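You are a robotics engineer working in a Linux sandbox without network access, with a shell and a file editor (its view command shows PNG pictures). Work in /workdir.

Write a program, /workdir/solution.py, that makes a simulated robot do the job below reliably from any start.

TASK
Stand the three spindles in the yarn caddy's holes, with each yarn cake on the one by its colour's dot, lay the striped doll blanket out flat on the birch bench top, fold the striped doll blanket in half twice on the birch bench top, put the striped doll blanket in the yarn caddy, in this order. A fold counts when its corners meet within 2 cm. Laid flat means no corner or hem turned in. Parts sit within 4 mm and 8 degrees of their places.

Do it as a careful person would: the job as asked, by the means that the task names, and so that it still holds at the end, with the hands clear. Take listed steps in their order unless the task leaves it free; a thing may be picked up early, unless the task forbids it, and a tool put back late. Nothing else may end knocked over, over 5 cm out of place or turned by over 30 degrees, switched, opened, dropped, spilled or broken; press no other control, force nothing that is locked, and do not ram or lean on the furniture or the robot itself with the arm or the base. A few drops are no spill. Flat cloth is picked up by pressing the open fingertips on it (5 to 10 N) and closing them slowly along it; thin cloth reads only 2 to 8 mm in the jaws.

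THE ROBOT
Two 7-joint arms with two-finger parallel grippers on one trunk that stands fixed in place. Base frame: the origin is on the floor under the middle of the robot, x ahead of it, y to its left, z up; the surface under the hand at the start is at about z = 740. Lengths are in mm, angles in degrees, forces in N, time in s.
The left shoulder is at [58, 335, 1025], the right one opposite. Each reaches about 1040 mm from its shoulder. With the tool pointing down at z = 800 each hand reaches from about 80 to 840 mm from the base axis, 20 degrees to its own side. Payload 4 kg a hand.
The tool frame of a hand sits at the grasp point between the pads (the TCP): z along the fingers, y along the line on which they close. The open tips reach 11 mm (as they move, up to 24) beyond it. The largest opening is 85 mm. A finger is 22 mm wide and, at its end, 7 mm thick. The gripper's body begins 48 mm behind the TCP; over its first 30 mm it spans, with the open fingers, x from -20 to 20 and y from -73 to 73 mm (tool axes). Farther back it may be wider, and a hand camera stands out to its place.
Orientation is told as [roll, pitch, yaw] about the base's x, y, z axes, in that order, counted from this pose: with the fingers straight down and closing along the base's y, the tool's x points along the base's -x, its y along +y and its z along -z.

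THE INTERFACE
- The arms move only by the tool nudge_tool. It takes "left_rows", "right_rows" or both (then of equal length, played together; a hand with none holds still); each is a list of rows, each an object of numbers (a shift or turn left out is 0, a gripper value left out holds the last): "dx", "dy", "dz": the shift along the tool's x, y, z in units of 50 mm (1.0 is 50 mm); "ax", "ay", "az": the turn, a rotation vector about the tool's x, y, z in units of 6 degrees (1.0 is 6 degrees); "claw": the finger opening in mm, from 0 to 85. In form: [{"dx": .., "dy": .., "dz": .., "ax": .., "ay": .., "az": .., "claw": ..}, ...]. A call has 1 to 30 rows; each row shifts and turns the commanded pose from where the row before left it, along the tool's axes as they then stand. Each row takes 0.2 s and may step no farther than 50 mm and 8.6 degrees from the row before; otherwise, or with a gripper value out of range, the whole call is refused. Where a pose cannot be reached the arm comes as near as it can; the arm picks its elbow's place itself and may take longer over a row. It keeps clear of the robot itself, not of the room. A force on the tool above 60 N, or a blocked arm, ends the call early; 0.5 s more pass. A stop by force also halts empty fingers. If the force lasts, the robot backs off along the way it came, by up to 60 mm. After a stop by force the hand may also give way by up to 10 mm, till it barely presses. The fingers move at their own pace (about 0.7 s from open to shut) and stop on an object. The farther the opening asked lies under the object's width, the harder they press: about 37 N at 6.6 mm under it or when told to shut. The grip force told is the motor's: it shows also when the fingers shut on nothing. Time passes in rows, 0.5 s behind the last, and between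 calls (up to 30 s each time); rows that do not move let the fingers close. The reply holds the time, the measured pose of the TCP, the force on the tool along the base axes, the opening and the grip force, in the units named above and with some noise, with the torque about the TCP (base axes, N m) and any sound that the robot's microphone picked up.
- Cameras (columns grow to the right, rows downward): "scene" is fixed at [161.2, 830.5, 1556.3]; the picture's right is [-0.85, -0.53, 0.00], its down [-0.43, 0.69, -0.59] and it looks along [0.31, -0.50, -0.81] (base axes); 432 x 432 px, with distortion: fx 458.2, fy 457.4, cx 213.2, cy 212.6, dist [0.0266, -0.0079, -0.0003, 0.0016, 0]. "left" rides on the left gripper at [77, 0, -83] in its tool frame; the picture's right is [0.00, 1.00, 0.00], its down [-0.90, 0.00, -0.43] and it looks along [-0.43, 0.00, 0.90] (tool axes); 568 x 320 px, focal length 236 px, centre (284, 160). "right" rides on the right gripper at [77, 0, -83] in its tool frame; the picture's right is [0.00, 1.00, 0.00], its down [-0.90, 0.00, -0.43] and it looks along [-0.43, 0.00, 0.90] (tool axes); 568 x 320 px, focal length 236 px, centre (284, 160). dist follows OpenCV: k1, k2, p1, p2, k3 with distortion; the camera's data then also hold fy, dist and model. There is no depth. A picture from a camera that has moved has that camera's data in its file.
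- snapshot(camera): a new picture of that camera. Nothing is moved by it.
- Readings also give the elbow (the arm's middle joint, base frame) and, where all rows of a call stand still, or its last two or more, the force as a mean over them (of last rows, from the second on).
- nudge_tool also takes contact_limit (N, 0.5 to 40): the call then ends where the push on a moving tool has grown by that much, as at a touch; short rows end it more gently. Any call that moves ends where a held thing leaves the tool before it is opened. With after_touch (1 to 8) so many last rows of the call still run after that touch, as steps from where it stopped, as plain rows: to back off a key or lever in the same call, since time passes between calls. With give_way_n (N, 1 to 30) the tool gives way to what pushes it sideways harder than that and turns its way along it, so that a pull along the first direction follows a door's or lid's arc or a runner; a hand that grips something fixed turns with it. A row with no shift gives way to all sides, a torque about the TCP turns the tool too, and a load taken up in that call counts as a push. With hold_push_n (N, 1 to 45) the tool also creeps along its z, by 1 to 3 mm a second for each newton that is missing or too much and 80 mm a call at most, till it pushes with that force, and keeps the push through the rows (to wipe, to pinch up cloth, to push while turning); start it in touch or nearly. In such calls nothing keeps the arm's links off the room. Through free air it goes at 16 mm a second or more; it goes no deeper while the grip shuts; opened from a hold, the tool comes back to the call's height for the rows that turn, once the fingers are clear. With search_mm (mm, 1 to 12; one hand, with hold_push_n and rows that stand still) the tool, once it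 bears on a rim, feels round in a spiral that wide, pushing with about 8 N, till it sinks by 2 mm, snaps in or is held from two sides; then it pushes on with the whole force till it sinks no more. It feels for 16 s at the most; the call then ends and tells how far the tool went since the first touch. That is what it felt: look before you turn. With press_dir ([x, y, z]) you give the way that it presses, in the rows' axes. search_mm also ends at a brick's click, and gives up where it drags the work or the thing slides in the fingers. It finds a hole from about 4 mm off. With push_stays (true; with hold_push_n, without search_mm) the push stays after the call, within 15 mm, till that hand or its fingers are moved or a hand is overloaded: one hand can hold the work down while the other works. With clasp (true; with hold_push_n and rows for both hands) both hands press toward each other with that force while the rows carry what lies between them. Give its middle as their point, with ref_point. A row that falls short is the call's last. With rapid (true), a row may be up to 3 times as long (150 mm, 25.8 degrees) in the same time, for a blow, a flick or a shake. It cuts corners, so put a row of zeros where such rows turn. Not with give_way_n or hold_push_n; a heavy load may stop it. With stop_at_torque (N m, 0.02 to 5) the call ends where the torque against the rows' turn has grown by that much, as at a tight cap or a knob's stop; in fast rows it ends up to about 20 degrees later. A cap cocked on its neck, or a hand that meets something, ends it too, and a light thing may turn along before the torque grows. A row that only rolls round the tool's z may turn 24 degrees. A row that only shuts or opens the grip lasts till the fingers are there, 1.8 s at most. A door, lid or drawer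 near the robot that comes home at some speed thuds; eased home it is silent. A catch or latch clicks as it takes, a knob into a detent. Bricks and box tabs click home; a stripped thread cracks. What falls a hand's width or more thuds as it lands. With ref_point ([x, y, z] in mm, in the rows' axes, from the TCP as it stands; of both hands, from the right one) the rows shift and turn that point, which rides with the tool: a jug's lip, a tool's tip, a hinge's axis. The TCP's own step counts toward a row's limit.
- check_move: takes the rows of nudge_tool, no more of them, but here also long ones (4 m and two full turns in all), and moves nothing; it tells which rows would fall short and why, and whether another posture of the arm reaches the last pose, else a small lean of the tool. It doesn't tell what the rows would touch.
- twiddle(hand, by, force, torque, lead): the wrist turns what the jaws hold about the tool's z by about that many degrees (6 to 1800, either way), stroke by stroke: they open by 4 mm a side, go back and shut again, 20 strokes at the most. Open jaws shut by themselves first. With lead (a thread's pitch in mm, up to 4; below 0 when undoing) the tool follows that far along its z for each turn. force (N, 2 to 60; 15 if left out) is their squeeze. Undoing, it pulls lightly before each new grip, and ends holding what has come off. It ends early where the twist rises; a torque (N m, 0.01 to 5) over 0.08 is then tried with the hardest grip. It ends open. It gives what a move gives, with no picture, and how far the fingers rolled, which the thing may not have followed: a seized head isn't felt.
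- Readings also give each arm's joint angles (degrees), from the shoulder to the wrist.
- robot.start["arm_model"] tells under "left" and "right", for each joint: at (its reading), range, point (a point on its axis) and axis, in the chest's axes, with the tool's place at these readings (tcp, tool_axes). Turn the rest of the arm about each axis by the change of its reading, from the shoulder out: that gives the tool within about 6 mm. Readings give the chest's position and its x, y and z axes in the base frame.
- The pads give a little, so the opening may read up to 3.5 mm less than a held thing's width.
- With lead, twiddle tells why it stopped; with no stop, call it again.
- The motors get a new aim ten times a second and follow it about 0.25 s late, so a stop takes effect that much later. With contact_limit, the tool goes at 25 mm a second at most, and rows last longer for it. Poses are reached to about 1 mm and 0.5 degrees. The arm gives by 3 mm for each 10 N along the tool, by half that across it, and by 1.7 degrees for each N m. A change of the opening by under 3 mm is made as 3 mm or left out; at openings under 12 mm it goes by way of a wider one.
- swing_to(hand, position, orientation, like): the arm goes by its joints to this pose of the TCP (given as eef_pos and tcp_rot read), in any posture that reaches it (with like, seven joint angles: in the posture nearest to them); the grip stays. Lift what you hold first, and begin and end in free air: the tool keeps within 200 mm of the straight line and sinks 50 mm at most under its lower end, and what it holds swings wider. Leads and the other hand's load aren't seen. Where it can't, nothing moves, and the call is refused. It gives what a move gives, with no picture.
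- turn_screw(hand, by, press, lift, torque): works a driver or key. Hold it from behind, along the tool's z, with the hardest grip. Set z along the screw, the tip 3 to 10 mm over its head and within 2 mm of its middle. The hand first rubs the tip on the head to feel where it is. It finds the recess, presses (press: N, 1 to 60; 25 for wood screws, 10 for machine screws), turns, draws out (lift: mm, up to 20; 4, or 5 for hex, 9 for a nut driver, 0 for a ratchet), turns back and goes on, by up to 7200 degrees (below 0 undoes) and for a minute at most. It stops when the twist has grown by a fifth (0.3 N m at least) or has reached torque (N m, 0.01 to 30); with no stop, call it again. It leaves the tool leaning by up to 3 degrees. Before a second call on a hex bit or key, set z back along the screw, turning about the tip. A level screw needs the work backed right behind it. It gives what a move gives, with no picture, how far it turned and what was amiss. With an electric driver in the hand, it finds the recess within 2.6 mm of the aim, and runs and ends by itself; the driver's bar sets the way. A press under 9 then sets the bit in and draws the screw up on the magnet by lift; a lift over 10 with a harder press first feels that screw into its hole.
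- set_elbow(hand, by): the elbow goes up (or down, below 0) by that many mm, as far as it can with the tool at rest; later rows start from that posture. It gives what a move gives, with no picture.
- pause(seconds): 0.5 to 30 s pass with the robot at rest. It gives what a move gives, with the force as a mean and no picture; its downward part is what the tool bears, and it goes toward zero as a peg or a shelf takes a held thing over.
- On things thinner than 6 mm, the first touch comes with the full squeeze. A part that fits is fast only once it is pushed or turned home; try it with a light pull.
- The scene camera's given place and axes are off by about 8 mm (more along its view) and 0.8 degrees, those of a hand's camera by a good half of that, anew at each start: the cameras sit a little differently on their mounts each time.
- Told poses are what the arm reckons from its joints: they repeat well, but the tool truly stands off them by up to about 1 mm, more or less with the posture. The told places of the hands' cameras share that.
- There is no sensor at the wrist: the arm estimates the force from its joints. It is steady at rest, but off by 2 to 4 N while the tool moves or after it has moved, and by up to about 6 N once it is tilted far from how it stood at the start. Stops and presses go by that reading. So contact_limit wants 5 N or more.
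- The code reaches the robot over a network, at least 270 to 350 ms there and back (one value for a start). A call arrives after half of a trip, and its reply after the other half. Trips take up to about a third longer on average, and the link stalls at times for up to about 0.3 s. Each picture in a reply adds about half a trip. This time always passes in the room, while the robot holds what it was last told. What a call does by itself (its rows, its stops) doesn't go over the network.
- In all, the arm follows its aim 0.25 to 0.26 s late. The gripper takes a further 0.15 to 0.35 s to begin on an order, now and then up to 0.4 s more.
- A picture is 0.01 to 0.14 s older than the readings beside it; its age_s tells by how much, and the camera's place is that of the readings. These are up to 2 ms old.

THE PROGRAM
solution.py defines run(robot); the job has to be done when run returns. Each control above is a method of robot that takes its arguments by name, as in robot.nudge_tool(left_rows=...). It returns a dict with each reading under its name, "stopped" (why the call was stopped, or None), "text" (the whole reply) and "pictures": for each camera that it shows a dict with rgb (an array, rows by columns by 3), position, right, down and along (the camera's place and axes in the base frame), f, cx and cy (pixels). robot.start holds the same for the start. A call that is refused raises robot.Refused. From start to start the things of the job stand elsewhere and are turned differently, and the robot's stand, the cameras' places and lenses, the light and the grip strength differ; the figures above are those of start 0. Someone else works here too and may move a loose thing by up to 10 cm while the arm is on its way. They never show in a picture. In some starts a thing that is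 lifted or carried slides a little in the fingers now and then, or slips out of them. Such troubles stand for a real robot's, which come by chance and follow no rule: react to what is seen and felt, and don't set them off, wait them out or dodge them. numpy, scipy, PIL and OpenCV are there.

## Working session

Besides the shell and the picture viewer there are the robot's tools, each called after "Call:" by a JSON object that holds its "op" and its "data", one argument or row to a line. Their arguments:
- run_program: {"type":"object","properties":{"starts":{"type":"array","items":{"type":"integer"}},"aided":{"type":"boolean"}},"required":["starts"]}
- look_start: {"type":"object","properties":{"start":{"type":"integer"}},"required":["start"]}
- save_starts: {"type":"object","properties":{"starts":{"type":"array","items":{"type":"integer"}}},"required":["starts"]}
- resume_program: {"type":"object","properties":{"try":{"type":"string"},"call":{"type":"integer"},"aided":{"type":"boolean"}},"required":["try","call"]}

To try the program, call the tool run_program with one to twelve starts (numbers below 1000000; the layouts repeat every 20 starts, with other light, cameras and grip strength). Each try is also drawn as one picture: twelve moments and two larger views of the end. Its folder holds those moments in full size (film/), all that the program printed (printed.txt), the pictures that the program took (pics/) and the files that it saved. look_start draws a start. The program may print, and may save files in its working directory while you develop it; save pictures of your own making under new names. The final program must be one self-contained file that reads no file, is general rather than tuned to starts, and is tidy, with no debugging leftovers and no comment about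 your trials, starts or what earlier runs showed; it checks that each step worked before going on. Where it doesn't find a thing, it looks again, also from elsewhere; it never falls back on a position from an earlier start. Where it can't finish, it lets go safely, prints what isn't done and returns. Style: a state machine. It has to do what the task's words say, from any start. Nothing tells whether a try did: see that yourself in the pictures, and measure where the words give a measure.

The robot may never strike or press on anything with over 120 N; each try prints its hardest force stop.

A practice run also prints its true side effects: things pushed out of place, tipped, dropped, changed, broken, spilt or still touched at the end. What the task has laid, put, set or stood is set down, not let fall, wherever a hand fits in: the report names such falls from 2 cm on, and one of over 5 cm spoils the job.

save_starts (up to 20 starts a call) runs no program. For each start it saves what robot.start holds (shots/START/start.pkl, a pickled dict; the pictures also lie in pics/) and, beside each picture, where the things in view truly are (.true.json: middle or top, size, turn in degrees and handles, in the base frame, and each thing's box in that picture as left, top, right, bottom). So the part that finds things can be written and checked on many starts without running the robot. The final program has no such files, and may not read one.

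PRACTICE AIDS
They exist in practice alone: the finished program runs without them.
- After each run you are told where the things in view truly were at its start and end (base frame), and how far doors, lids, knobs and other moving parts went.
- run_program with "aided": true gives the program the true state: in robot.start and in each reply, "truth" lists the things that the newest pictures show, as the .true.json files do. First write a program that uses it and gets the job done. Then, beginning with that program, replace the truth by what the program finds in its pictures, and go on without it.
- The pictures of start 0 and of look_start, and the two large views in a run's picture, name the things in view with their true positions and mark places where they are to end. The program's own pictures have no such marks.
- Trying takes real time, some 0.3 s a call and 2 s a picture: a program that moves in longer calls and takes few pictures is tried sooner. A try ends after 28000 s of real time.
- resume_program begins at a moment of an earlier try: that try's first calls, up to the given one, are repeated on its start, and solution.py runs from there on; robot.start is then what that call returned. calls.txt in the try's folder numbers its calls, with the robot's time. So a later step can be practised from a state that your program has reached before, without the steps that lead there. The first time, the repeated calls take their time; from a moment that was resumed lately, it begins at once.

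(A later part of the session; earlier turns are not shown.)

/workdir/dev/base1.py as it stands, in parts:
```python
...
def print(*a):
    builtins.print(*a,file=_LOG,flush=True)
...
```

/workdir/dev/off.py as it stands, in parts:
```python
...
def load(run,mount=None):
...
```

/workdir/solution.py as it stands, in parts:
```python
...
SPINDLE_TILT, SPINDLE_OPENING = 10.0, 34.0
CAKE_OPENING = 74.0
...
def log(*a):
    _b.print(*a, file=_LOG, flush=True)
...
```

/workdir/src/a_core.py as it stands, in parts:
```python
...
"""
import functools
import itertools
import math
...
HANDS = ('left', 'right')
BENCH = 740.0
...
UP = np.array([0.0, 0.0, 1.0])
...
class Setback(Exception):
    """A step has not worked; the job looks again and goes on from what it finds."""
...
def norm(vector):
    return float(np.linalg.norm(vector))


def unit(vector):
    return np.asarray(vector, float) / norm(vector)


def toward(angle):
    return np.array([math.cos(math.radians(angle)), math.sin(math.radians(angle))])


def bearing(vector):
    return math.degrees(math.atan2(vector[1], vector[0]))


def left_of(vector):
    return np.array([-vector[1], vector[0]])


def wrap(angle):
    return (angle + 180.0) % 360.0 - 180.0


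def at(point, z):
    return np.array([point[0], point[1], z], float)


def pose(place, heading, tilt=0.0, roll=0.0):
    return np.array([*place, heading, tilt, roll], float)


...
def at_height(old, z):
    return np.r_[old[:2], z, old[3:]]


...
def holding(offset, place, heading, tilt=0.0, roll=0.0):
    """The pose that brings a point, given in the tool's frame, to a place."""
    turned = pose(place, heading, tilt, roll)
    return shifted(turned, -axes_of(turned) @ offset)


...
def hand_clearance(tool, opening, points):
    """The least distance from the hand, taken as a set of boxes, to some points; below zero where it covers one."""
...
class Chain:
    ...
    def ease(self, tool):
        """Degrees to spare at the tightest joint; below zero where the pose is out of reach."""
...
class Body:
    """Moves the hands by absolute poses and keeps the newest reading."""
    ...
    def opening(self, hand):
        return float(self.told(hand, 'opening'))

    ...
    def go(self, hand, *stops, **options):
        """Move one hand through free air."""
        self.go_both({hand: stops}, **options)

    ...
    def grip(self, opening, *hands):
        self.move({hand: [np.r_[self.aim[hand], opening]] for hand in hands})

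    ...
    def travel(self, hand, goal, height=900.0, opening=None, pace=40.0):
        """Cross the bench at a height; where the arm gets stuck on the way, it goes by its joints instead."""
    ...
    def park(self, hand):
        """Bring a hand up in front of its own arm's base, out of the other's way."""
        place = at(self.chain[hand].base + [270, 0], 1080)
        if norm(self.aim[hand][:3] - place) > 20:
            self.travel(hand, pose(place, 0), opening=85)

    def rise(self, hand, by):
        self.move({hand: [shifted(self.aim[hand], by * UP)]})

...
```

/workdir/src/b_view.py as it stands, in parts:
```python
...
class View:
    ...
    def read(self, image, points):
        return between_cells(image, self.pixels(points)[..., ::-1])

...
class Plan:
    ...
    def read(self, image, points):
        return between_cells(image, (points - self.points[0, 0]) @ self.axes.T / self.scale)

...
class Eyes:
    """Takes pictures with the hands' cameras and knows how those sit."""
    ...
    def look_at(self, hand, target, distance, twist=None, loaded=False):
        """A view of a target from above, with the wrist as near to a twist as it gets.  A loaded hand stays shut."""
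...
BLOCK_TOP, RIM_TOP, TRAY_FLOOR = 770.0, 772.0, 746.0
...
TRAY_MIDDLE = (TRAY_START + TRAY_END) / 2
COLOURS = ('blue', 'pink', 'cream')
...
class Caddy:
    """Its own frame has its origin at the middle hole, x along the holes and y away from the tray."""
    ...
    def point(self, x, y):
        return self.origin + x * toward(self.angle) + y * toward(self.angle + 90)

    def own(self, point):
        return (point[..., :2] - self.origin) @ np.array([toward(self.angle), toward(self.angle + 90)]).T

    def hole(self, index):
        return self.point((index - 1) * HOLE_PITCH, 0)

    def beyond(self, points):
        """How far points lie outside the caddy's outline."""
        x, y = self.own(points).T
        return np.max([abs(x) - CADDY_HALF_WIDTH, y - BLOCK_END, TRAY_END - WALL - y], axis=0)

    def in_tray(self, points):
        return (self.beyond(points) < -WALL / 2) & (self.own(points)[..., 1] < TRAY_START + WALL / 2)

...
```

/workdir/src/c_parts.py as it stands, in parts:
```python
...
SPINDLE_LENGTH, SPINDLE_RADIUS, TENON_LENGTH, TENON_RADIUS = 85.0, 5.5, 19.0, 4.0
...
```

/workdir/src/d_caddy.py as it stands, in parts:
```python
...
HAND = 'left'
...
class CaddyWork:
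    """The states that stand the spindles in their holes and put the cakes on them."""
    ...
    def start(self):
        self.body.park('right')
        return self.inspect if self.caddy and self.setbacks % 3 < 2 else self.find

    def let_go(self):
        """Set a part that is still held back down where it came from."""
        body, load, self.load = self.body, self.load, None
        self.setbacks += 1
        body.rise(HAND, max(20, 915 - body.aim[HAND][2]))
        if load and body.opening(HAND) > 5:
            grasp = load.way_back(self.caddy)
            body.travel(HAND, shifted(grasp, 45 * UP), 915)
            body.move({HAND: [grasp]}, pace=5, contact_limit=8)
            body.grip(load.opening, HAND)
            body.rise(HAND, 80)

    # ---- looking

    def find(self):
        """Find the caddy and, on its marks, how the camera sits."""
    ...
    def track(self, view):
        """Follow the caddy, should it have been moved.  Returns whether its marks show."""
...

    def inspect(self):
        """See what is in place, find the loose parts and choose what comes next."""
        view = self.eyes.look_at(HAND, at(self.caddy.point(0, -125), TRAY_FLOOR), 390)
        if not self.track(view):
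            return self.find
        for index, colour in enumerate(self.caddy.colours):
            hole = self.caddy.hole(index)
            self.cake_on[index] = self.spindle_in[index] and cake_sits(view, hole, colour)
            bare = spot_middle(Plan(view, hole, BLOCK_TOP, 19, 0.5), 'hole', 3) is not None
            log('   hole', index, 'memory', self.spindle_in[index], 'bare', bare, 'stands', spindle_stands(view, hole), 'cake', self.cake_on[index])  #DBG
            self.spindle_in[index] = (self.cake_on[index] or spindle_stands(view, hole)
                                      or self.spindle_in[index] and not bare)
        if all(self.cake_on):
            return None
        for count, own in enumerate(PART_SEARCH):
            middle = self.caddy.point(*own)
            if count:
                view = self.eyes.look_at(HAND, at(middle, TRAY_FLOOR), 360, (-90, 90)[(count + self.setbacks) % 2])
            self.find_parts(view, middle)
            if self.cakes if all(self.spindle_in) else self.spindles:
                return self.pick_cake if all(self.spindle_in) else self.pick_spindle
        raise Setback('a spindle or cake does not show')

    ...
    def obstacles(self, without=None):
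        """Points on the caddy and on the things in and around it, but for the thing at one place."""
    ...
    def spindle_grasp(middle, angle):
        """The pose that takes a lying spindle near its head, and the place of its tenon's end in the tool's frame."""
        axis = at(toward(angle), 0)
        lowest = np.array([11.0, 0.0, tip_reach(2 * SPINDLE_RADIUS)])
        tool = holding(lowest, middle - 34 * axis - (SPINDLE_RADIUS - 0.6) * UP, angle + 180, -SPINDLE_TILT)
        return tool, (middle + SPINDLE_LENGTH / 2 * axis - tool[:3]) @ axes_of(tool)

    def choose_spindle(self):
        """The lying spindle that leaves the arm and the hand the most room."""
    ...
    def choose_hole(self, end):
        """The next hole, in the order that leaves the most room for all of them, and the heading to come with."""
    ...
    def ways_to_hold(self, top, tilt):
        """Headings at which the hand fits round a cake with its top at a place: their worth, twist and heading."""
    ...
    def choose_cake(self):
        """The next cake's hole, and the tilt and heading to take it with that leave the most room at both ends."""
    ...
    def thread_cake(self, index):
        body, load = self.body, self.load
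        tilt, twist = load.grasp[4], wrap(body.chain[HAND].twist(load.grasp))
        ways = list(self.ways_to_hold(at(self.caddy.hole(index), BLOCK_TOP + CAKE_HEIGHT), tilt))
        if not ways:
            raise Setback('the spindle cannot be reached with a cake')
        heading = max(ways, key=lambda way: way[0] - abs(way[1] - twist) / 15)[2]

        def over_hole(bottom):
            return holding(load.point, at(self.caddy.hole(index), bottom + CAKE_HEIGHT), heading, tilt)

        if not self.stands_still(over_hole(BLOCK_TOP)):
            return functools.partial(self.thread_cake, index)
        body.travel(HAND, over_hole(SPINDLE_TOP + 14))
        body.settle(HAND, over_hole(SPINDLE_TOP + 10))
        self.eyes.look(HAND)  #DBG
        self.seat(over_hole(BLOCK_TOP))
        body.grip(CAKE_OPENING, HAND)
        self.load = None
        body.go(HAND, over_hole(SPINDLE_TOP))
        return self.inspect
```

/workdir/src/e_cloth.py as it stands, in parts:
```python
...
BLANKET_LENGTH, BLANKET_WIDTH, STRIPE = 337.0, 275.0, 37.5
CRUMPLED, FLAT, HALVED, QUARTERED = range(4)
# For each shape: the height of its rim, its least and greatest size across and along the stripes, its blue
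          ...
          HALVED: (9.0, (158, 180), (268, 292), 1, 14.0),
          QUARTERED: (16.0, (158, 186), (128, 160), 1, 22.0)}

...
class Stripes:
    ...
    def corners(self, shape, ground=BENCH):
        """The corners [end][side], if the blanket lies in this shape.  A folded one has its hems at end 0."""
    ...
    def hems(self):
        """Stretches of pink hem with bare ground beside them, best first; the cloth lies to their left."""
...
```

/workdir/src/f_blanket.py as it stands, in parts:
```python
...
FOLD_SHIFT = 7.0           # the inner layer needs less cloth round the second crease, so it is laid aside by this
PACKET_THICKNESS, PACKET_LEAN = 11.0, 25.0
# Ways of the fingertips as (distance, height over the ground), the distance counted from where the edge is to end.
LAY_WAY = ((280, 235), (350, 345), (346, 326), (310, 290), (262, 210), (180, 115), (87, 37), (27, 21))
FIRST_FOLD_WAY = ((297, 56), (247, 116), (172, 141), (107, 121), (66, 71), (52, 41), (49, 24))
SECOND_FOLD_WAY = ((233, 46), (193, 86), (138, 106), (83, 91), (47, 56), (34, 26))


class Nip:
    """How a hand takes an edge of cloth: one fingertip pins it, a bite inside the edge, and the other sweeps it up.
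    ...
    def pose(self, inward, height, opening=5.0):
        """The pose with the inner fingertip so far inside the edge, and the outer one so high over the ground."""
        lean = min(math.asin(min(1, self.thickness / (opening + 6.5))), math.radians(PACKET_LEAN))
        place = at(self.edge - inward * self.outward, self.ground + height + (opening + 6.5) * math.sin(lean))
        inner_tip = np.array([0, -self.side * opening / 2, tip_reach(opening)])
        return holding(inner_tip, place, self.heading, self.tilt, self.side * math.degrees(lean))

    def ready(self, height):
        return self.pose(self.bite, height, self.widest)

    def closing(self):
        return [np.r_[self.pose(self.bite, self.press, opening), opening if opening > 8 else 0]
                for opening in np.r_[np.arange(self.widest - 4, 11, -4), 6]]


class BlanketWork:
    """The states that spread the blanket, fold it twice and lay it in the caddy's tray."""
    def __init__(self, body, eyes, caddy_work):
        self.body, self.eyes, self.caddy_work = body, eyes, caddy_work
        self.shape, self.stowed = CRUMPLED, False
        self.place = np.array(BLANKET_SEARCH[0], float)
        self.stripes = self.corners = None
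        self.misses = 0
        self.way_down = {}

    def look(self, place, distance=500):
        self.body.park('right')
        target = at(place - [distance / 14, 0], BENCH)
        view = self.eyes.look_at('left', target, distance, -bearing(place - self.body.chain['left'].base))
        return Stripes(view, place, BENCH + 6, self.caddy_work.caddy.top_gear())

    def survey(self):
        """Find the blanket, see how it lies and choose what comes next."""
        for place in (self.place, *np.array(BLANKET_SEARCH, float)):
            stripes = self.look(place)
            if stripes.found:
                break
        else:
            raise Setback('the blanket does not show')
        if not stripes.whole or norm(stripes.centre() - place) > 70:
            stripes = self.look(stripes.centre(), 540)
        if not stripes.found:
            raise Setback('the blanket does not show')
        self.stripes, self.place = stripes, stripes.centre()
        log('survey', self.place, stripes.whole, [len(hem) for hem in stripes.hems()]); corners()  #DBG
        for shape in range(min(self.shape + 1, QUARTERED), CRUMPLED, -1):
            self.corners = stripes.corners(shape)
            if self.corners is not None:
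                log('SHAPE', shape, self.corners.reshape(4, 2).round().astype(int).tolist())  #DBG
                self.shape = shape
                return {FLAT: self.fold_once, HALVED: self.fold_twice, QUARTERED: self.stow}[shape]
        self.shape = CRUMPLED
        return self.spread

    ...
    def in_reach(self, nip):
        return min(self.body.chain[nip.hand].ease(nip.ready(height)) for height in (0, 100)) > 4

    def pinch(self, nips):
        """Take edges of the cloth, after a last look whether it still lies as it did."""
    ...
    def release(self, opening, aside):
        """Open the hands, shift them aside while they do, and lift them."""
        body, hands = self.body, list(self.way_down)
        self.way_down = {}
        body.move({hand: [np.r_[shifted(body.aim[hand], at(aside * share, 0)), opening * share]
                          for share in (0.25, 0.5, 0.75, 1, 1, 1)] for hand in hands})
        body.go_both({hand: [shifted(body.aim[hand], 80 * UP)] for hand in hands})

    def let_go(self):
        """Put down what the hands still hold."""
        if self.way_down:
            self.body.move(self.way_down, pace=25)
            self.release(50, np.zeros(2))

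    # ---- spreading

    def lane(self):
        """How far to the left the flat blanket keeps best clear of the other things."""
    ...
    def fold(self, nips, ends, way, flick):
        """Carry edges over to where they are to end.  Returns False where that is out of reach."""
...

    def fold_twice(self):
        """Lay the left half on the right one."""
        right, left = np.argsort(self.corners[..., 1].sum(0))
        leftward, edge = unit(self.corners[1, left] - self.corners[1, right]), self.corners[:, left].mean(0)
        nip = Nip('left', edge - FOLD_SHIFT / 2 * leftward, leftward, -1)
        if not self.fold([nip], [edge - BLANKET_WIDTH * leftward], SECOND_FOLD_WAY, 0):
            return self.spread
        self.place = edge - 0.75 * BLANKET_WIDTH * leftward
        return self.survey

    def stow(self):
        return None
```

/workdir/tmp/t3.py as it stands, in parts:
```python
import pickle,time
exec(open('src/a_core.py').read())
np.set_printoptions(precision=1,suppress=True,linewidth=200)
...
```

```bash
cd /workdir; for f in dev/r5.py dev/lay.py dev/mk.sh dev/off.py dev/bl.py dev/fs.py dev/lg.sh dev/mont.py; do echo "#### $f"; cat $f; done; ls runs | tail -20
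```

```text
#### dev/r5.py
def run(robot):
    body = Body(robot); eyes = Eyes(body); work = CaddyWork(body, eyes); bw = BlanketWork(body, eyes, work)
    L = layout(); k = [1, 3, 5, 8, 9, 10, 11, 13, 14, 17, 18, 19].index(L)
    body.park('right'); work.find()
    state = bw.survey; n = 0
    while state != bw.stow and n < 14:
        log('STATE', state.__name__); n += 1
        try: state = state()
        except Setback as e:
            log('SETBACK', e); bw.let_go(); state = bw.survey
    if state != bw.stow: return
    C0 = corners('first'); order = np.argsort(C0[:, 2]); c = bw.corners
    global PACKET_LEAN
    for j in range(2):
        kind = ['base', 'reverse', 'high', 'inward', 'bite38', 'lean35'][k % 6]
        C = corners('before')
        end = int(np.argmin(np.linalg.norm(c.mean(1) - C[:, :2].mean(0), axis=1)))
        side = int(np.argmin(np.linalg.norm(c[end] - C[:, :2].mean(0), axis=1)))
        k0 = c[end, side]; u = unit(c[end, 1 - side] - k0); n = unit(c[1 - end, side] - k0)
        U = norm(c[end, 1 - side] - k0); N = norm(c[1 - end, side] - k0)
        def rel(tag, C):
            R = np.c_[(C[order, :2] - k0) @ np.array([u, n]).T, C[order, 2] - 740]
            D = np.linalg.norm(R[:, None] - R[None], axis=2); D2 = np.linalg.norm(R[:, None, :2] - R[None, :, :2], axis=2)
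            log('REL', kind, tag, R.round().astype(int).tolist(), '%.1f/%.1f' % (D.max(), D2.max()))
        rel('before', C)
        try:
            bite, length = (38 if kind == 'bite38' else 46), 170
            if kind == 'lean35': PACKET_LEAN = 35.0
            nip = Nip('left', k0 + 64 * u, -n, 1, bite, 15.0 if kind == 'lean35' else PACKET_THICKNESS)
            bw.pinch([nip]); log('OPEN', body.opening('left'), body.told('left', 'finger_force'), body.told('left', 'force')); rel('pinched', corners('pinched'))
            def held(*sz): return [nip.pose(s, z, 12) for s, z in sz]
            body.go('left', *held((bite + 5, 45), (bite + 40, 105), (length - 15, length + 10)), pace=25); rel('carried', corners('carried')); PX.snapshot(camera='scene')
            log('OPEN', body.opening('left'))
            last = {'reverse': [(bite - 4, 8), (bite, 2)], 'high': [(bite - 10, 18)], 'inward': [(bite - 15, 26), (bite, 4)]}.get(kind, [(bite - 10, 6)])
            body.go('left', *held((length - 15, length - bite + 20), (length - 45, length - bite - 5), (bite + 15, 45), *last), pace=25)
            bw.way_down = {}; eyes.look('left'); rel('down', corners('down'))
            if kind == 'reverse':
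                body.go('left', *[np.r_[nip.pose(bite, 2, o), o] for o in (20, 26, 32, 38, 44, 50, 56, 56, 56)], nip.pose(bite, 110, 56))
            else:
                body.grip(50, 'left')
                body.go('left', *held((bite - 30, 31 + last[-1][1] - 6), (bite - 30, 110)), pace=25)
        except Setback as e:
            log('SETBACK', e); bw.let_go()
        bw.stripes = bw.look(bw.place, 400); bw.stripes.rough = None; bw.stripes.corners(QUARTERED); rel('after', corners('after'))
        c = bw.stripes.rough
        if c is None: break
        bw.place = c.mean((0, 1))
#### dev/lay.py
_LAY = np.array([[402.0, 552.0], [523.0, 506.0], [507.0, 618.0], [451.0, 430.0], [543.0, 541.0], [446.0, 404.0], [443.0, 621.0], [497.0, 607.0], [487.0, 428.0], [346.0, 404.0], [477.0, 448.0], [390.0, 425.0], [385.0, 526.0], [484.0, 517.0], [458.0, 474.0], [498.0, 452.0], [479.0, 493.0], [472.0, 537.0], [440.0, 425.0], [440.0, 475.0]])
def layout():
    c = [t for t in PX.start['truth'] if t['name'] == 'yarn caddy' and 'centre' in t][0]['centre']
    return int(np.linalg.norm(_LAY - c[:2], axis=1).argmin())
def corners(tag=''):
    t = truth('striped doll blanket')
    if not t:
        log('CLOTH', tag, 'unseen'); return None
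    t = t[0]; C = np.array(t['own_corners'])
    D = np.linalg.norm(C[:, None] - C[None], axis=2); D2 = np.linalg.norm(C[:, None, :2] - C[None, :, :2], axis=2)
    log('CLOTH', tag, C.astype(int).tolist(), 'open', t['lies_open'], 'top', t['top_z'], 'spread %.1f/%.1f' % (D.max(), D2.max()))
    return C
#### dev/mk.sh
cat src/[a-w]_*.py dev/lay.py dev/$1 src/z_dev.py > solution.py; python3 -m py_compile solution.py
#### dev/off.py
import pickle,json,glob,time,sys,os
for _f in sorted(glob.glob('/workdir/src/[a-y]_*.py')): exec(open(_f).read())
np.set_printoptions(precision=1,suppress=True,linewidth=200)
def log(*a): pass
def load(run,mount=None):
    shots=pickle.load(open(run+'/shots.pkl','rb')); files=[f for f in sorted(glob.glob(run+'/pics/*.png')) if '/000_' not in f]
    files=files[-len(shots):]
    out=[]
    for s,f in zip(shots,files):
        d=json.load(open(f[:-4]+'.json')); d['rgb']=cv2.imread(f)[...,::-1]
        if s['camera']=='scene': continue
        ax=Rotation.from_euler('xyz',s['tcp_rot'],degrees=True).as_matrix()@TOLD_ZERO
        v=View(d,pose_from(s['eef_pos'],ax),s['opening'],np.zeros(6) if mount is None else mount[s['camera']]); v.file=f; v.hand=s['camera']; v.truth=s['truth']; v.n=s['n']; out.append(v)
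    return out
def tile(ims,out='/workdir/tmp/m.png',cols=4,h=None):
    ims=[np.clip(i,0,255).astype(np.uint8) for i in ims]
    ims=[np.dstack([i]*3) if i.ndim==2 else i for i in ims]
    if h: ims=[cv2.resize(i,(int(i.shape[1]*h/i.shape[0]),h),interpolation=cv2.INTER_AREA if h<i.shape[0] else cv2.INTER_LINEAR) for i in ims]
    H=max(i.shape[0] for i in ims); W=max(i.shape[1] for i in ims); R=-(-len(ims)//cols)
    M=np.zeros((R*H,cols*W,3),np.uint8)
    for k,i in enumerate(ims): M[k//cols*H:k//cols*H+i.shape[0],k%cols*W:k%cols*W+i.shape[1]]=i
    cv2.imwrite(out,M[...,::-1])
#### dev/bl.py
exec(open('/workdir/dev/off.py').read())
import re
def mount_of(run):
    l=[x for x in open(run+'/log.txt') if x.startswith('caddy ')][-1]
    nums=lambda s:[float(x) for x in re.findall(r'-?\d+\.?\d*',s)]
    a=nums(l[:l.index('mount')]); m=np.array(nums(l[l.index('mount'):l.index('miss')])); o=np.array(nums(l[l.index('offset'):]))
    return Caddy(a[:2],a[2],('pink','cream','blue')),m,o
def views(run):
    caddy,m,o=mount_of(run); vs=load(run,{'left':m,'right':np.zeros(6)})
    for v in vs:
        v.told_place-=o; v.correct(m); v.caddy=caddy
        t=[t for t in (v.truth or []) if 'blanket' in t['name']]; v.C=np.array(t[0]['own_corners']) if t else None; v.t=t[0] if t else None
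    return vs
def px(plan,p,k=1): 
    c=(np.asarray(p)[:2]-plan.points[0,0])@plan.axes.T/plan.scale*k
    return int(round(c[1])),int(round(c[0]))
#### dev/fs.py
import sys,re,json,numpy as np
# fold statistics
for d in sys.argv[1:]:
    L=open(d+'/log.txt').read().split('\n'); st=None
    for l in L:
        if l.startswith('STATE fold'): st=l.split()[1]
        if l.startswith('SETBACK') and st: print(d[5:],st,l[:90]); st=None
        if st and l.startswith('CLOTH') and '[[' in l:
            C=np.array(json.loads(l[l.index('[['):l.index(']]')+2]),float)
            if st=='fold_once':
                o=np.argsort(C[:,1]); s=''
                for pair in (o[:2],o[2:]):
                    a,b=C[pair][np.argsort(C[pair,2])]; s+=' '+str((b-a).astype(int).tolist())
                print(d[5:],'f1',s,end=' ')
            else:
                C=C[np.argsort(C[:,2])]; print('| f2',(C[1:]-C[0]).astype(int).tolist(),l.split()[-1],end='')
            st=None
    print()
#### dev/lg.sh
#!/bin/bash
# usage: lg.sh rundir [grep -v pattern]
sed -e 's/\.0\b//g' -e 's/  */ /g' -e 's/\[ /[/g' -e 's/ \]/]/g' -e 's/array//g' -e 's/np.float64//g' -e 's/\(\.[0-9][0-9]\)[0-9]*/\1/g' $1/log.txt | grep -v "${2:-snap\|spindle?\|cake?}" | cut -c1-${W:-200}
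#### dev/mont.py
import sys
from PIL import Image, ImageDraw
def mont(files, out, cols=2, scale=1.0):
    ims=[Image.open(f).convert('RGB') for f in files]
    w=max(i.width for i in ims); h=max(i.height for i in ims)
    w=int(w*scale); h=int(h*scale)
    rows=(len(ims)+cols-1)//cols
    M=Image.new('RGB',(w*cols,h*rows))
    for k,(i,f) in enumerate(zip(ims,files)):
        i=i.resize((int(i.width*scale),int(i.height*scale)),Image.LANCZOS)
        ImageDraw.Draw(i).text((3,3),f.split('/')[-1],fill=(255,0,0))
        M.paste(i,((k%cols)*w,(k//cols)*h))
    M.save(out)
if __name__=='__main__':
    mont(sys.argv[4:], sys.argv[1], int(sys.argv[2]), float(sys.argv[3]))
024_start16
024_start18
024_start19
024_start2
024_start4
024_start6
024_start7
024_start9
025_start1
025_start10
025_start11
025_start13
025_start14
025_start17
025_start18
025_start19
025_start3
025_start5
025_start8
025_start9
```

View /workdir/start0/pics/000_scene.png

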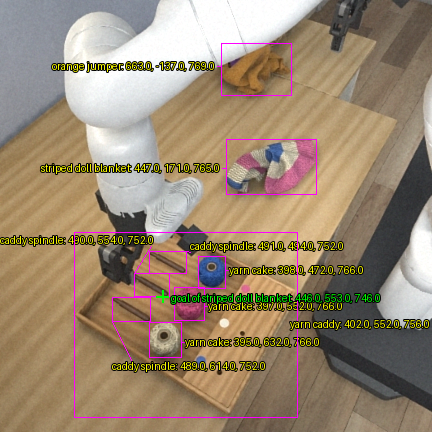

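```bash
cd /workdir; python3 -c "
import json
d=json.load(open('shots/0/pics/000_scene.true.json'))
for t in d['things']: print(json.dumps(t)[:420])
print([k for k in d])
"; ls runs/025_start1; cat runs/025_start1/printed.txt | head; ls shots
```

```text
{"name": "caddy spindle", "centre": [491.0, 494.0, 752.0], "size": [11.0, 11.0, 85.0], "yaw": 91.0, "tilt": 90, "foot_top_z": [746.0, 757.0], "box": [149, 251, 186, 273]}
{"name": "yarn cake", "centre": [397.0, 552.0, 766.0], "size": [54.0, 51.0, 40.0], "yaw": -89.0, "tilt": 0, "foot_top_z": [746.0, 786.0], "box": [174, 287, 204, 320]}
{"name": "caddy spindle", "centre": [490.0, 554.0, 752.0], "size": [11.0, 11.0, 85.0], "yaw": 91.0, "tilt": 90, "foot_top_z": [746.0, 757.0], "box": [134, 273, 169, 296]}
{"name": "yarn cake", "centre": [395.0, 632.0, 766.0], "size": [54.0, 51.0, 40.0], "yaw": -89.0, "tilt": 0, "foot_top_z": [746.0, 786.0], "box": [149, 322, 181, 357]}
{"name": "caddy spindle", "centre": [489.0, 614.0, 752.0], "size": [11.0, 11.0, 85.0], "yaw": 91.0, "tilt": 90, "foot_top_z": [746.0, 757.0], "box": [112, 297, 150, 321]}
{"name": "yarn cake", "centre": [398.0, 472.0, 766.0], "size": [54.0, 51.0, 40.0], "yaw": -89.0, "tilt": 0, "foot_top_z": [746.0, 786.0], "box": [198, 256, 225, 288]}
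{"name": "striped doll blanket", "centre": [447.0, 171.0, 765.0], "corners": [[353.0, 84.0, 749.0], [394.0, 24.0, 744.0], [507.0, 199.0, 743.0], [466.0, 267.0, 776.0]], "top_z": 812.0, "own_corners": [[462.0, 152.0, 743.0], [462.0, 260.0, 743.0], [402.0, 236.0, 758.0], [377.0, 44.0, 743.0]], "lies_open": 0.26, "box": [226, 139, 316, 194]}
{"name": "birch bench top", "top": [635.0, 455.0, 740.0], "size": [1230.0, 780.0], "yaw": -90.0}
{"name": "yarn caddy", "top": [446.0, 553.0, 746.0], "size": [240.0, 226.0], "yaw": 91.0}
{"name": "yarn caddy", "centre": [402.0, 552.0, 756.0], "size": [256.0, 330.0, 32.0], "yaw": 91.0, "tilt": 0, "foot_top_z": [740.0, 772.0], "box": [74, 232, 297, 417]}
{"name": "orange jumper", "centre": [663.0, -137.0, 769.0], "corners": [[593.0, -64.0, 750.0], [561.0, -205.0, 742.0], [767.0, -147.0, 745.0], [696.0, -52.0, 770.0]], "top_z": 846.0, "own_corners": [[769.0, -144.0, 744.0], [565.0, -207.0, 743.0], [609.0, -148.0, 743.0], [660.0, -86.0, 743.0]], "lies_open": 0.17, "neck": [694.0, -191.0, 741.0], "box": [221, 43, 291, 95]}
['time_s', 'things']
calls.txt
film
film.png
log.txt
pics
printed.txt
shots.pkl
solution.py
0
1
10
11
12
13
14
15
16
17
18
19
2
3
4
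5
6
7
8
9
```

```bash
cd /workdir; cat > dev/plan.py <<'EOF'
exec(open('/workdir/dev/off.py').read())
class R: 
    Refused=Exception
def setup(n):
    r=R(); r.start=pickle.load(open(f'/workdir/shots/{n}/start.pkl','rb'))
    body=Body(r); w=CaddyWork(body,None)
    T=json.load(open(f'/workdir/shots/{n}/pics/000_scene.true.json'))['things']
    for cam in ('left','right'):
        T+=json.load(open(f'/workdir/shots/{n}/pics/000_{cam}.true.json'))['things']
    top=[t for t in T if t['name']=='yarn caddy' and 'top' in t][0]
    cen=[t for t in T if t['name']=='yarn caddy' and 'centre' in t][0]
    ang=bearing(np.array(cen['centre'][:2])-top['top'][:2])-90
    ang=top['yaw']+180*round(wrap(ang-top['yaw'])/180)
    w.caddy=Caddy(np.array(top['top'][:2])-TRAY_MIDDLE*toward(ang+90),ang,COLOURS)
    def uniq(name):
        o=[]
        for t in T:
            if t['name']==name and all(norm(np.array(t['centre'])-u['centre'])>5 for u in o): o.append(t)
        return o
    return body,w,uniq('caddy spindle'),uniq('yarn cake'),T
if __name__=='__main__':
  for n in map(int,sys.argv[1:]):
    body,w,S,K,T=setup(n); t0=time.time()
    K.sort(key=lambda t:w.caddy.own(np.array(t['centre']))[0])
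    out=[]
    for flip in (0,180):
        w.spindle_in=[False]*3; w.cake_on=[False]*3
        w.spindles=[(np.array(t['centre'],float),t['yaw']+flip) for t in S]
        w.cakes={c:np.array(t['centre'])+20*UP for c,t in zip(COLOURS,K)}
        s=''
        try:
            while w.spindles:
                m,a=w.choose_spindle(); g,end=w.spindle_grasp(m,a)
                s+=' [r%.0f e%.0f'%(hand_clearance(g,SPINDLE_OPENING,w.obstacles(m)),body.chain['left'].ease(g))
                w.spindles=[x for x in w.spindles if x[0] is not m]
                i,h=w.choose_hole(end)
                seat=holding(end,at(w.caddy.hole(i),BLOCK_TOP-TENON_LENGTH),h,80)
                s+=' ->%d h%d r%.0f e%.0f]'%(i,h,hand_clearance(seat,SPINDLE_OPENING,w.obstacles()),body.chain['left'].ease(seat))
                w.spindle_in[i]=True
        except Setback as e: s+=' FAIL '+str(e)
        print(n,len(S),len(K),'ang %.0f'%w.caddy.angle,flip,s,'%.1fs'%(time.time()-t0))
    w.spindle_in=[True]*3; w.spindles=[]; s=''
    try:
        while w.cakes:
            i,tilt,h=w.choose_cake(); top=w.cakes[COLOURS[i]]; g=pose(top-5*UP,h,tilt)
            s+=' [%d t%d r%.0f e%.0f'%(i,tilt,hand_clearance(g,CAKE_OPENING,w.obstacles(top)),body.chain['left'].ease(g))
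            w.cakes.pop(COLOURS[i])
            ways=list(w.ways_to_hold(at(w.caddy.hole(i),810),tilt)); s+=' %d ways %.0f]'%(len(ways),max(ways)[0]); w.cake_on[i]=True
    except Setback as e: s+=' FAIL '+str(e)
    print('     cakes',s,'%.1fs'%(time.time()-t0))
EOF
(python3 dev/plan.py 0 1 2 3 4 5 6 7 8 9 > tmp/p1.txt 2>&1 & python3 dev/plan.py 10 11 12 13 14 15 16 17 18 19 > tmp/p2.txt 2>&1; wait); cat tmp/p1.txt tmp/p2.txt
```

```text
0 3 3 ang 91 0  [r12 e28 ->0 h130 r17 e7] [r12 e27 ->1 h300 r10 e10] [r16 e26 ->2 h320 r34 e12] 2.2s
0 3 3 ang 91 180  [r16 e39 ->0 h130 r17 e7] [r18 e39 ->1 h300 r10 e10] [r17 e39 ->2 h320 r34 e12] 4.6s
     cakes  [0 t-12 r14 e32 14 ways 32] [1 t0 r21 e24 21 ways 31] [2 t0 r8 e30 22 ways 32] 5.6s
1 3 3 ang 64 0  [r11 e35 ->0 h290 r12 e11] [r11 e31 ->1 h300 r24 e16] [r16 e28 ->2 h320 r34 e17] 2.6s
1 3 3 ang 64 180  [r11 e40 ->0 h290 r12 e11] [r17 e39 ->1 h300 r24 e16] [r16 e37 ->2 h320 r34 e17] 5.1s
     cakes  [0 t0 r11 e28 23 ways 32] [1 t0 r9 e17 23 ways 32] [2 t0 r11 e40 24 ways 32] 5.7s
2 3 3 ang 156 0  [r12 e40 ->1 h110 r12 e15] [r18 e39 ->0 h100 r34 e21] [r15 e27 ->2 h300 r21 e13] 4.1s
2 3 3 ang 156 180  [r16 e39 ->1 h110 r12 e15] [r12 e39 ->0 h100 r34 e21] [r18 e39 ->2 h300 r21 e13] 7.3s
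     cakes  [0 t0 r17 e36 23 ways 32] [1 t0 r18 e28 24 ways 32] [2 t0 r11 e35 23 ways 32] 8.0s
3 3 3 ang 108 0  [r16 e39 ->1 h130 r10 e10] [r18 e38 ->0 h110 r34 e10] [r18 e35 ->2 h270 r32 e10] 2.5s
3 3 3 ang 108 180  [r16 e38 ->1 h130 r10 e10] [r18 e36 ->0 h110 r34 e10] [r18 e34 ->2 h270 r32 e10] 5.0s
     cakes  [0 t0 r9 e25 23 ways 29] [1 t0 r12 e24 23 ways 26] [2 t0 r10 e24 23 ways 27] 5.7s
4 3 3 ang 125 0  [r17 e40 ->0 h100 r34 e17] [r18 e40 ->1 h290 r10 e14] [r18 e39 ->2 h300 r34 e13] 2.9s
4 3 3 ang 125 180  [r17 e39 ->0 h100 r34 e17] [r18 e39 ->1 h290 r10 e14] [r17 e39 ->2 h300 r34 e13] 5.8s
     cakes  [0 t0 r11 e40 24 ways 32] [1 t0 r21 e34 24 ways 32] [2 t0 r11 e38 23 ways 32] 6.5s
5 3 3 ang 67 0  [r12 e26 ->0 h110 r12 e7] [r12 e24 ->1 h270 r10 e10] [r17 e24 ->2 h290 r34 e13] 2.8s
5 3 3 ang 67 180  [r16 e39 ->0 h110 r12 e7] [r19 e39 ->1 h270 r10 e10] [r18 e37 ->2 h290 r34 e13] 5.5s
     cakes  [0 t-12 r12 e30 14 ways 31] [1 t0 r21 e23 23 ways 29] [2 t0 r12 e29 23 ways 32] 7.6s
6 3 3 ang 163 0  [r16 e40 ->1 h120 r10 e13] [r12 e39 ->0 h110 r34 e19] [r19 e39 ->2 h300 r12 e10] 3.0s
6 3 3 ang 163 180  [r11 e36 ->1 h120 r10 e13] [r12 e34 ->0 h110 r34 e19] [r16 e32 ->2 h300 r12 e10] 6.0s
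     cakes  [0 t0 r16 e25 24 ways 32] [1 t0 r16 e32 23 ways 32] [2 t0 r16 e28 24 ways 32] 6.7s
7 3 3 ang -158 0  [r12 e40 ->0 h90 r34 e26] [r17 e39 ->1 h100 r34 e22] [r16 e31 ->2 h110 r34 e17] 3.2s
7 3 3 ang -158 180  [r11 e21 ->0 h90 r34 e26] [r17 e19 ->1 h100 r34 e22] [r16 e14 ->2 h110 r34 e17] 6.5s
     cakes  [0 t0 r12 e26 23 ways 32] [1 t0 r17 e27 24 ways 32] [2 t0 r13 e29 23 ways 32] 7.3s
8 3 3 ang 93 0  [r16 e39 ->0 h110 r34 e11] [r18 e38 ->1 h270 r10 e11] [r18 e37 ->2 h290 r34 e12] 2.9s
8 3 3 ang 93 180  [r16 e39 ->0 h110 r34 e11] [r18 e39 ->1 h270 r10 e11] [r17 e39 ->2 h290 r34 e12] 5.7s
     cakes  [0 t0 r10 e27 21 ways 31] [1 t0 r12 e28 22 ways 32] [2 t0 r9 e31 21 ways 32] 6.3s
9 3 3 ang -175 0  [r16 e38 ->0 h90 r34 e13] [r19 e29 ->1 h100 r34 e10] [r17 e19 ->2 h110 r26 e7] 2.0s
9 3 3 ang -175 180  FAIL no spindle can be taken 2.0s
     cakes  [0 t0 r14 e21 23 ways 32] [1 t0 r16 e11 23 ways 29] [2 t-24 r15 e19 11 ways 32] 5.0s
10 3 3 ang -132 0  [r16 e40 ->0 h80 r10 e22] [r18 e39 ->1 h80 r10 e18] [r18 e32 ->2 h80 r34 e15] 2.6s
10 3 3 ang -132 180  [r12 e10 ->0 h80 r10 e22] [r12 e3 ->1 h80 r10 e18] FAIL no spindle can be taken 5.2s
     cakes  [0 t0 r10 e37 24 ways 32] [1 t0 r13 e28 24 ways 32] [2 t0 r10 e21 23 ways 32] 6.0s
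11 3 3 ang -90 0  [r16 e18 ->0 h300 r23 e18] [r19 e11 ->1 h100 r10 e19] [r18 e5 ->2 h90 r34 e18] 4.0s
11 3 3 ang -90 180  [r16 e1 ->0 h300 r23 e18] FAIL no spindle can be taken 5.6s
     cakes  [0 t0 r8 e21 24 ways 32] [1 t0 r10 e18 23 ways 32] [2 t0 r16 e16 23 ways 32] 6.2s
12 3 3 ang 31 0  [r11 e9 ->0 h310 r34 e10] [r12 e1 ->1 h310 r30 e15] FAIL no spindle can be taken 2.1s
12 3 3 ang 31 180  [r16 e40 ->0 h310 r34 e10] [r19 e40 ->1 h310 r30 e15] [r18 e32 ->2 h320 r21 e20] 4.6s
     cakes  [0 t0 r16 e12 24 ways 32] [1 t0 r18 e22 23 ways 32] [2 t0 r8 e27 23 ways 32] 5.3s
13 3 3 ang -19 0  [r12 e13 ->2 h320 r10 e25] [r11 e8 ->1 h320 r10 e22] [r16 e4 ->0 h320 r34 e21] 3.0s
13 3 3 ang -19 180  [r16 e39 ->2 h320 r10 e25] [r19 e39 ->1 h320 r10 e22] [r19 e34 ->0 h320 r34 e21] 6.7s
     cakes  [0 t0 r14 e25 24 ways 32] [1 t0 r16 e19 23 ways 32] [2 t0 r16 e29 23 ways 32] 7.5s
14 3 3 ang -15 0  [r12 e8 ->2 h310 r10 e25] [r11 e2 ->1 h310 r10 e21] FAIL no spindle can be taken 3.0s
14 3 3 ang -15 180  [r16 e39 ->2 h310 r10 e25] [r18 e38 ->1 h310 r10 e21] [r18 e29 ->0 h310 r34 e18] 6.1s
     cakes  [0 t0 r16 e20 22 ways 32] [1 t0 r18 e27 21 ways 32] [2 t0 r18 e25 22 ways 32] 6.6s
15 3 3 ang 166 0  [r17 e40 ->0 h80 r34 e19] [r19 e40 ->2 h110 r24 e11] [r19 e39 ->1 h90 r25 e14] 2.7s
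15 3 3 ang 166 180  [r11 e26 ->0 h80 r34 e19] [r11 e21 ->2 h110 r24 e11] [r16 e17 ->1 h90 r25 e14] 5.2s
     cakes  [0 t0 r16 e21 23 ways 32] [1 t0 r17 e25 23 ways 32] [2 t0 r17 e22 23 ways 32] 5.8s
16 3 3 ang 57 0  [r12 e27 ->0 h290 r20 e10] [r12 e23 ->1 h300 r33 e14] [r16 e20 ->2 h310 r34 e20] 2.8s
16 3 3 ang 57 180  [r16 e40 ->0 h290 r20 e10] [r18 e39 ->1 h300 r33 e14] [r17 e39 ->2 h310 r34 e20] 6.4s
     cakes  [0 t0 r16 e22 23 ways 32] [1 t0 r11 e17 24 ways 32] [2 t0 r15 e38 24 ways 32] 7.1s
17 3 3 ang -21 0  [r12 e13 ->2 h320 r10 e27] [r12 e9 ->1 h320 r10 e24] [r16 e6 ->0 h320 r34 e22] 3.8s
17 3 3 ang -21 180  [r16 e39 ->2 h320 r10 e27] [r19 e39 ->1 h320 r10 e24] [r18 e32 ->0 h320 r34 e22] 7.5s
     cakes  [0 t0 r14 e26 23 ways 32] [1 t0 r16 e32 24 ways 32] [2 t0 r16 e31 23 ways 32] 8.1s
18 3 3 ang -90 0  [r16 e25 ->1 h290 r10 e21] [r19 e18 ->0 h300 r23 e24] [r18 e14 ->2 h80 r34 e19] 3.3s
18 3 3 ang -90 180  [r16 e10 ->1 h290 r10 e21] [r19 e10 ->0 h300 r23 e24] [r18 e9 ->2 h80 r34 e19] 6.9s
     cakes  [0 t0 r8 e27 24 ways 32] [1 t0 r10 e24 23 ways 32] [2 t0 r16 e22 23 ways 32] 7.6s
19 3 3 ang -90 0  [r16 e30 ->0 h310 r15 e23] [r19 e24 ->1 h90 r10 e18] [r18 e18 ->2 h90 r34 e22] 3.5s
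19 3 3 ang -90 180  [r12 e10 ->0 h310 r15 e23] [r16 e10 ->1 h90 r10 e18] [r19 e10 ->2 h90 r34 e22] 6.5s
     cakes  [0 t0 r8 e30 24 ways 32] [1 t0 r10 e25 23 ways 32] [2 t0 r16 e23 24 ways 32] 7.0s
```

```bash
cd /workdir; python3 - <<'EOF'
import re
p='src/f_blanket.py'; s=open(p).read()
s=s.replace("""PACKET_THICKNESS, PACKET_LEAN = 11.0, 25.0
""","""PACKET_LENGTH, PACKET_WIDTH, PACKET_THICKNESS, PACKET_BITE = 168.0, 142.0, 12.0, 46.0
MOST_LEAN = 28.0
""")
s=s.replace("math.radians(PACKET_LEAN)","math.radians(MOST_LEAN)")
s=s.replace("(52, 41), (49, 24))","(53, 41), (51, 24))")
s=s.replace("""(47, 56), (34, 26))
""","""(46, 56), (32, 26))
# Ways of the inner fingertip with the folded blanket, the distance counted inward from its hems.
LIFT_WAY = ((51, 45), (86, 105), (155, 180))
STOW_WAY = ((124, 165), (114, 119), (50, 45), (20, 26), (35, 4))
LEAVE_WAY = ((5, 29), (5, 110))
""")
s=s.replace("""    def closing(self):
""","""    def along(self, way):
        return [self.pose(inward, height, self.thickness) for inward, height in way]

    def closing(self):
""")
s=s.replace("""        self.way_down = {}

    def look(""","""        self.way_down = {}

    def undone(self):
        return [step for step, done in (('lay the blanket out flat', self.shape >= FLAT),
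                                        ('fold it in half twice', self.shape == QUARTERED),
                                        ('put it in the caddy', self.stowed)) if not done]

    def start(self):
        return self.survey

    def look(""")
s=s.replace("""        for shape in range(min(self.shape + 1, QUARTERED), CRUMPLED, -1):
            self.corners = stripes.corners(shape)
""","""        caddy = self.caddy_work.caddy
        if caddy.beyond(stripes.points).min() < 0:
            self.stowed = (self.shape == QUARTERED and caddy.in_tray(stripes.points).mean() > 0.995
                           and stripes.corners(STOWED, TRAY_FLOOR) is not None)
            log('STOWED', self.stowed, caddy.in_tray(stripes.points).mean(), caddy.own(stripes.points).min(0), caddy.own(stripes.points).max(0))  #DBG
            if self.stowed:
                return None
            self.shape = CRUMPLED
            return self.spread
        for shape in range(min(self.shape + 1, QUARTERED), CRUMPLED, -1):
            self.corners = stripes.corners(shape)
""")
s=s.replace("""        return min(self.body.chain[nip.hand].ease(nip.ready(height)) for height in (0, 100)) > 4
""","""        return (min(self.body.chain[nip.hand].ease(nip.ready(height)) for height in (0, 100)) > 4
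                and hand_clearance(nip.ready(0), nip.widest, self.caddy_work.obstacles()) > 3)
""")
s=s.replace("""            self.release(50, np.zeros(2))
""","""            self.release(50, np.zeros(2))
        for hand in HANDS:
            self.body.rise(hand, max(0, 850 - self.body.aim[hand][2]))
        return self.survey
""")
i=s.index("    def fold_twice(self):")
s=s[:i]+'''    def fold_twice(self):
        """Seen from the hems, lay the left half on the right one."""
        leftward = left_of(self.corners[1].sum(0) - self.corners[0].sum(0))
        right, left = np.argsort(self.corners.sum(0) @ leftward)
        leftward, edge = unit(self.corners[1, left] - self.corners[1, right]), self.corners[:, left].mean(0)
        nip = Nip('left', edge - FOLD_SHIFT / 2 * leftward, leftward, -1)
        if not self.fold([nip], [edge - BLANKET_WIDTH * leftward + 2 * left_of(leftward)], SECOND_FOLD_WAY, 0):
            return self.spread
        self.place = edge - 0.75 * BLANKET_WIDTH * leftward
        return self.survey

    # ---- stowing

    @staticmethod
    def packet_nip(corner, inward, side, ground):
        """The nip on the hems of the folded blanket, given the corner where they all meet."""
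        return Nip('left', corner + 64 * left_of(inward), -inward, side, PACKET_BITE, PACKET_THICKNESS, ground=ground)

    def ways_to_stow(self, take):
        """Nips at which the blanket can be set down in the tray, each with its worth."""
        chain, caddy, points = self.body.chain['left'], self.caddy_work.caddy, self.caddy_work.obstacles()
        twist = wrap(chain.twist(take.ready(0)))
        for quarter, shift in itertools.product(range(4), (4, 10, 16)):
            inward = toward(caddy.angle + 90 * quarter)
            corner = (caddy.point(0, TRAY_MIDDLE) + (shift - PACKET_LENGTH / 2) * inward
                      - PACKET_WIDTH / 2 * left_of(inward))
            put = self.packet_nip(corner, inward, take.side, TRAY_FLOOR)
            way = put.along(STOW_WAY + LEAVE_WAY)
            room = min(hand_clearance(tool, 50, points) for tool in way[3:])
            ease = min(map(chain.ease, (at_height(way[0], CARRY_HEIGHT), way[0], *way[4:]))) if room > 2 else 0
            if ease > 4:
                turn = abs(wrap(chain.twist(way[4])) - twist)
                yield min(ease, 20) + 2 * min(room, 8) - turn / 15 - shift / 3, put

    def stow(self):
        """Take the folded blanket by its hems and lay it in the tray."""
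        body = self.body
        self.caddy_work.locate()
        inward = unit(self.corners[1].sum(0) - self.corners[0].sum(0))
        corner = min(self.corners[0], key=lambda corner: corner @ left_of(inward))
        takes = filter(self.in_reach, (self.packet_nip(corner, inward, side, BENCH) for side in (1, -1)))
        plans = [(worth, take, put) for take in takes for worth, put in self.ways_to_stow(take)]
        if not plans:
            return self.spread
        worth, take, put = max(plans, key=lambda plan: plan[0])
        log('   stow plan %.0f' % worth, take.side, round(wrap(bearing(-put.outward) - self.caddy_work.caddy.angle)), self.caddy_work.caddy.own(put.edge))  #DBG
        self.pinch([take])
        corners('pinched')  #DBG
        self.way_down = {'left': take.along(STOW_WAY)}
        body.go('left', *take.along(LIFT_WAY), pace=25)
        way = put.along(STOW_WAY)
        body.travel('left', way[0], CARRY_HEIGHT, pace=25)
        self.eyes.look('left'); corners('carried')  #DBG
        if body.opening('left') < PACKET_THICKNESS - 4:
            raise Setback('the blanket has slipped')
        self.way_down = {'left': way[1:]}
        self.place = self.caddy_work.caddy.point(0, TRAY_MIDDLE)
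        body.go('left', *way[1:], pace=25)
        self.way_down = {}
        body.grip(50, 'left')
        body.go('left', *put.along(LEAVE_WAY), pace=25)
        return self.survey


'''
s=s.replace("MOST_LEAN = 28.0\n","MOST_LEAN = 28.0\nCARRY_HEIGHT = 1010.0\n")
open(p,'w').write(s)

p='src/e_cloth.py'; s=open(p).read()
s=s.replace("CRUMPLED, FLAT, HALVED, QUARTERED = range(4)","CRUMPLED, FLAT, HALVED, QUARTERED, STOWED = range(5)")
s=s.replace("""(128, 160), 1, 22.0)}""","""(128, 160), 1, 22.0),
          STOWED: (16.0, (150, 186), (120, 160), 1, 25.0)}""")
s=s.rstrip('\n')+'\n\n\n'
open(p,'w').write(s)

p='src/d_caddy.py'; s=open(p).read()
s=s.replace('''        body, load, self.load = self.body, self.load, None
''','''        body, load = self.body, self.load
''')
s=s.replace('''            body.grip(load.opening, HAND)
            body.rise(HAND, 80)
''','''            body.grip(load.opening, HAND)
            body.rise(HAND, 80)
        self.load = None
        return self.start
''')
s=s.replace('''    def inspect(self):
        """See what is in place, find the loose parts and choose what comes next."""
        view = self.eyes.look_at(HAND, at(self.caddy.point(0, -125), TRAY_FLOOR), 390)
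        if not self.track(view):
            return self.find
''','''    def locate(self):
        """A view of the whole caddy, wherever it now stands."""
        for _ in range(3):
            before = self.caddy
            view = self.eyes.look_at(HAND, at(before.point(0, -125), TRAY_FLOOR), 390)
            if not self.track(view):
                self.find()
            elif norm(self.caddy.origin - before.origin) < 40:
                return view
        raise Setback('the caddy does not show')

    def inspect(self):
        """See what is in place, find the loose parts and choose what comes next."""
        view = self.locate()
''')
s=s.replace('''        if all(self.cake_on):
            return None
''','''        if all(self.cake_on):
            self.spindles, self.cakes = [], {}
            return None
''')
open(p,'w').write(s)

open('src/g_job.py','w').write('''# ---------------------------------------------------------------- the job

MOST_STATES = 70


def carry_out(work):
    """The state machine: each state returns the next, or None once the work is done.  Returns whether it is."""
    state = work.start
    for _ in range(MOST_STATES):
        log('STATE', getattr(state, 'func', state).__name__)  #DBG
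        try:
            state = state()
        except Setback as setback:
            log('SETBACK', setback)  #DBG
            print(f'Setback: {setback}')
            state = work.let_go
        if state is None:
            return True
    with contextlib.suppress(Setback):
        work.let_go()
    return False


def run(robot):
    body = Body(robot)
    eyes = Eyes(body)
    caddy_work = CaddyWork(body, eyes)
    blanket_work = BlanketWork(body, eyes, caddy_work)
    # The caddy comes once more at the end, to see that its parts are still in place.
    for work in (caddy_work, blanket_work, caddy_work):
        if not carry_out(work):
            break
    for hand in HANDS:
        with contextlib.suppress(Setback):
            body.park(hand)
    undone = caddy_work.undone() + blanket_work.undone()
    print(f'Not done: {"; ".join(undone)}.' if undone else 'The job is done.')
''')
p='src/a_core.py'; s=open(p).read()
s=s.replace("import functools\n","import contextlib\nimport functools\n")
open(p,'w').write(s)
open('dev/r0.py','w').write('')
EOF
tail -c 300 src/c_parts.py | cat -A | tail -4; tail -c 200 src/b_view.py | cat -A | tail -3;  sh dev/mk.sh r0.py; python3 -m pyflakes solution.py 2>&1 | head
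cat > dev/plan2.py <<'EOF'
exec(open('/workdir/dev/plan.py').read().split("if __name__")[0])
for n in map(int,sys.argv[1:]):
    body,w,S,K,T=setup(n); t0=time.time(); w.spindle_in=[True]*3; w.cake_on=[True]*3
    b=BlanketWork(body,None,w); s=''
    for lane in (0,120):
        takes=[b.packet_nip(np.array([330,lane-140.]),toward(0),side,BENCH) for side in (1,-1)]
        plans=[(worth,take,put) for take in takes if b.in_reach(take) for worth,put in b.ways_to_stow(take)]
        worth,take,put=max(plans,key=lambda p:p[0]); way=put.along(STOW_WAY+LEAVE_WAY); ch=body.chain['left']
        s+=' | %d plans w%.0f side %d dir %.0f edge %s room %.0f ease %.0f tw %.0f->%.0f'%(len(plans),worth,take.side,wrap(bearing(-put.outward)-w.caddy.angle),w.caddy.own(put.edge).round(),min(hand_clearance(t,50,w.obstacles()) for t in way[3:]),min(map(ch.ease,way)),wrap(ch.twist(take.ready(0))),wrap(ch.twist(way[4])))
    print(n,'ang %.0f'%w.caddy.angle,s,'%.1f'%(time.time()-t0))
EOF
python3 dev/plan2.py $(seq 0 19)
```

```text
    return np.array([middle + at(along * toward(angle) + across * toward(angle + 90), 2)$
                     for along in np.linspace(-42, 42, 12) for across in (-5, 5)])$
$
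$
    return Caddy(best[:2], best[2], caddy.colours), best[3:], float(np.sqrt(np.mean(misses(best) ** 2)))$
$
$
python3.13: No module named pyflakes
0 ang 91  | 3 plans w24 side 1 dir 0 edge [ -68. -169.] room 6 ease 29 tw -29->-3 | 3 plans w23 side 1 dir 0 edge [ -68. -169.] room 6 ease 29 tw -38->-3 0.6
1 ang 64  | 3 plans w25 side 1 dir 0 edge [ -68. -169.] room 6 ease 23 tw -29->-23 | 3 plans w25 side 1 dir 0 edge [ -68. -169.] room 6 ease 23 tw -38->-23 0.6
2 ang 156  | 1 plans w16 side -1 dir -180 edge [  68. -155.] room 6 ease 33 tw 151->11 | 1 plans w17 side -1 dir -180 edge [  68. -155.] room 6 ease 33 tw 142->11 0.6
3 ang 108  | 4 plans w22 side 1 dir 0 edge [ -68. -169.] room 6 ease 39 tw -29->26 | 4 plans w22 side 1 dir 0 edge [ -68. -169.] room 6 ease 39 tw -38->26 0.5
4 ang 125  | 3 plans w22 side 1 dir 0 edge [ -68. -169.] room 6 ease 29 tw -29->28 | 3 plans w21 side 1 dir 0 edge [ -68. -169.] room 6 ease 29 tw -38->28 0.5
5 ang 67  | 3 plans w24 side 1 dir 0 edge [ -68. -169.] room 6 ease 25 tw -29->-4 | 3 plans w23 side 1 dir 0 edge [ -68. -169.] room 6 ease 25 tw -38->-4 0.5
6 ang 163  | 3 plans w20 side 1 dir 0 edge [ -68. -169.] room 6 ease 20 tw -29->47 | 3 plans w19 side 1 dir 0 edge [ -68. -169.] room 6 ease 20 tw -38->47 0.5Traceback (most recent call last):
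  File "/workdir/dev/plan2.py", line 8, in <module>
    worth,take,put=max(plans,key=lambda p:p[0]); way=put.along(STOW_WAY+LEAVE_WAY); ch=body.chain['left']
                   ~~~^^^^^^^^^^^^^^^^^^^^^^^^^
ValueError: max() iterable argument is empty
```

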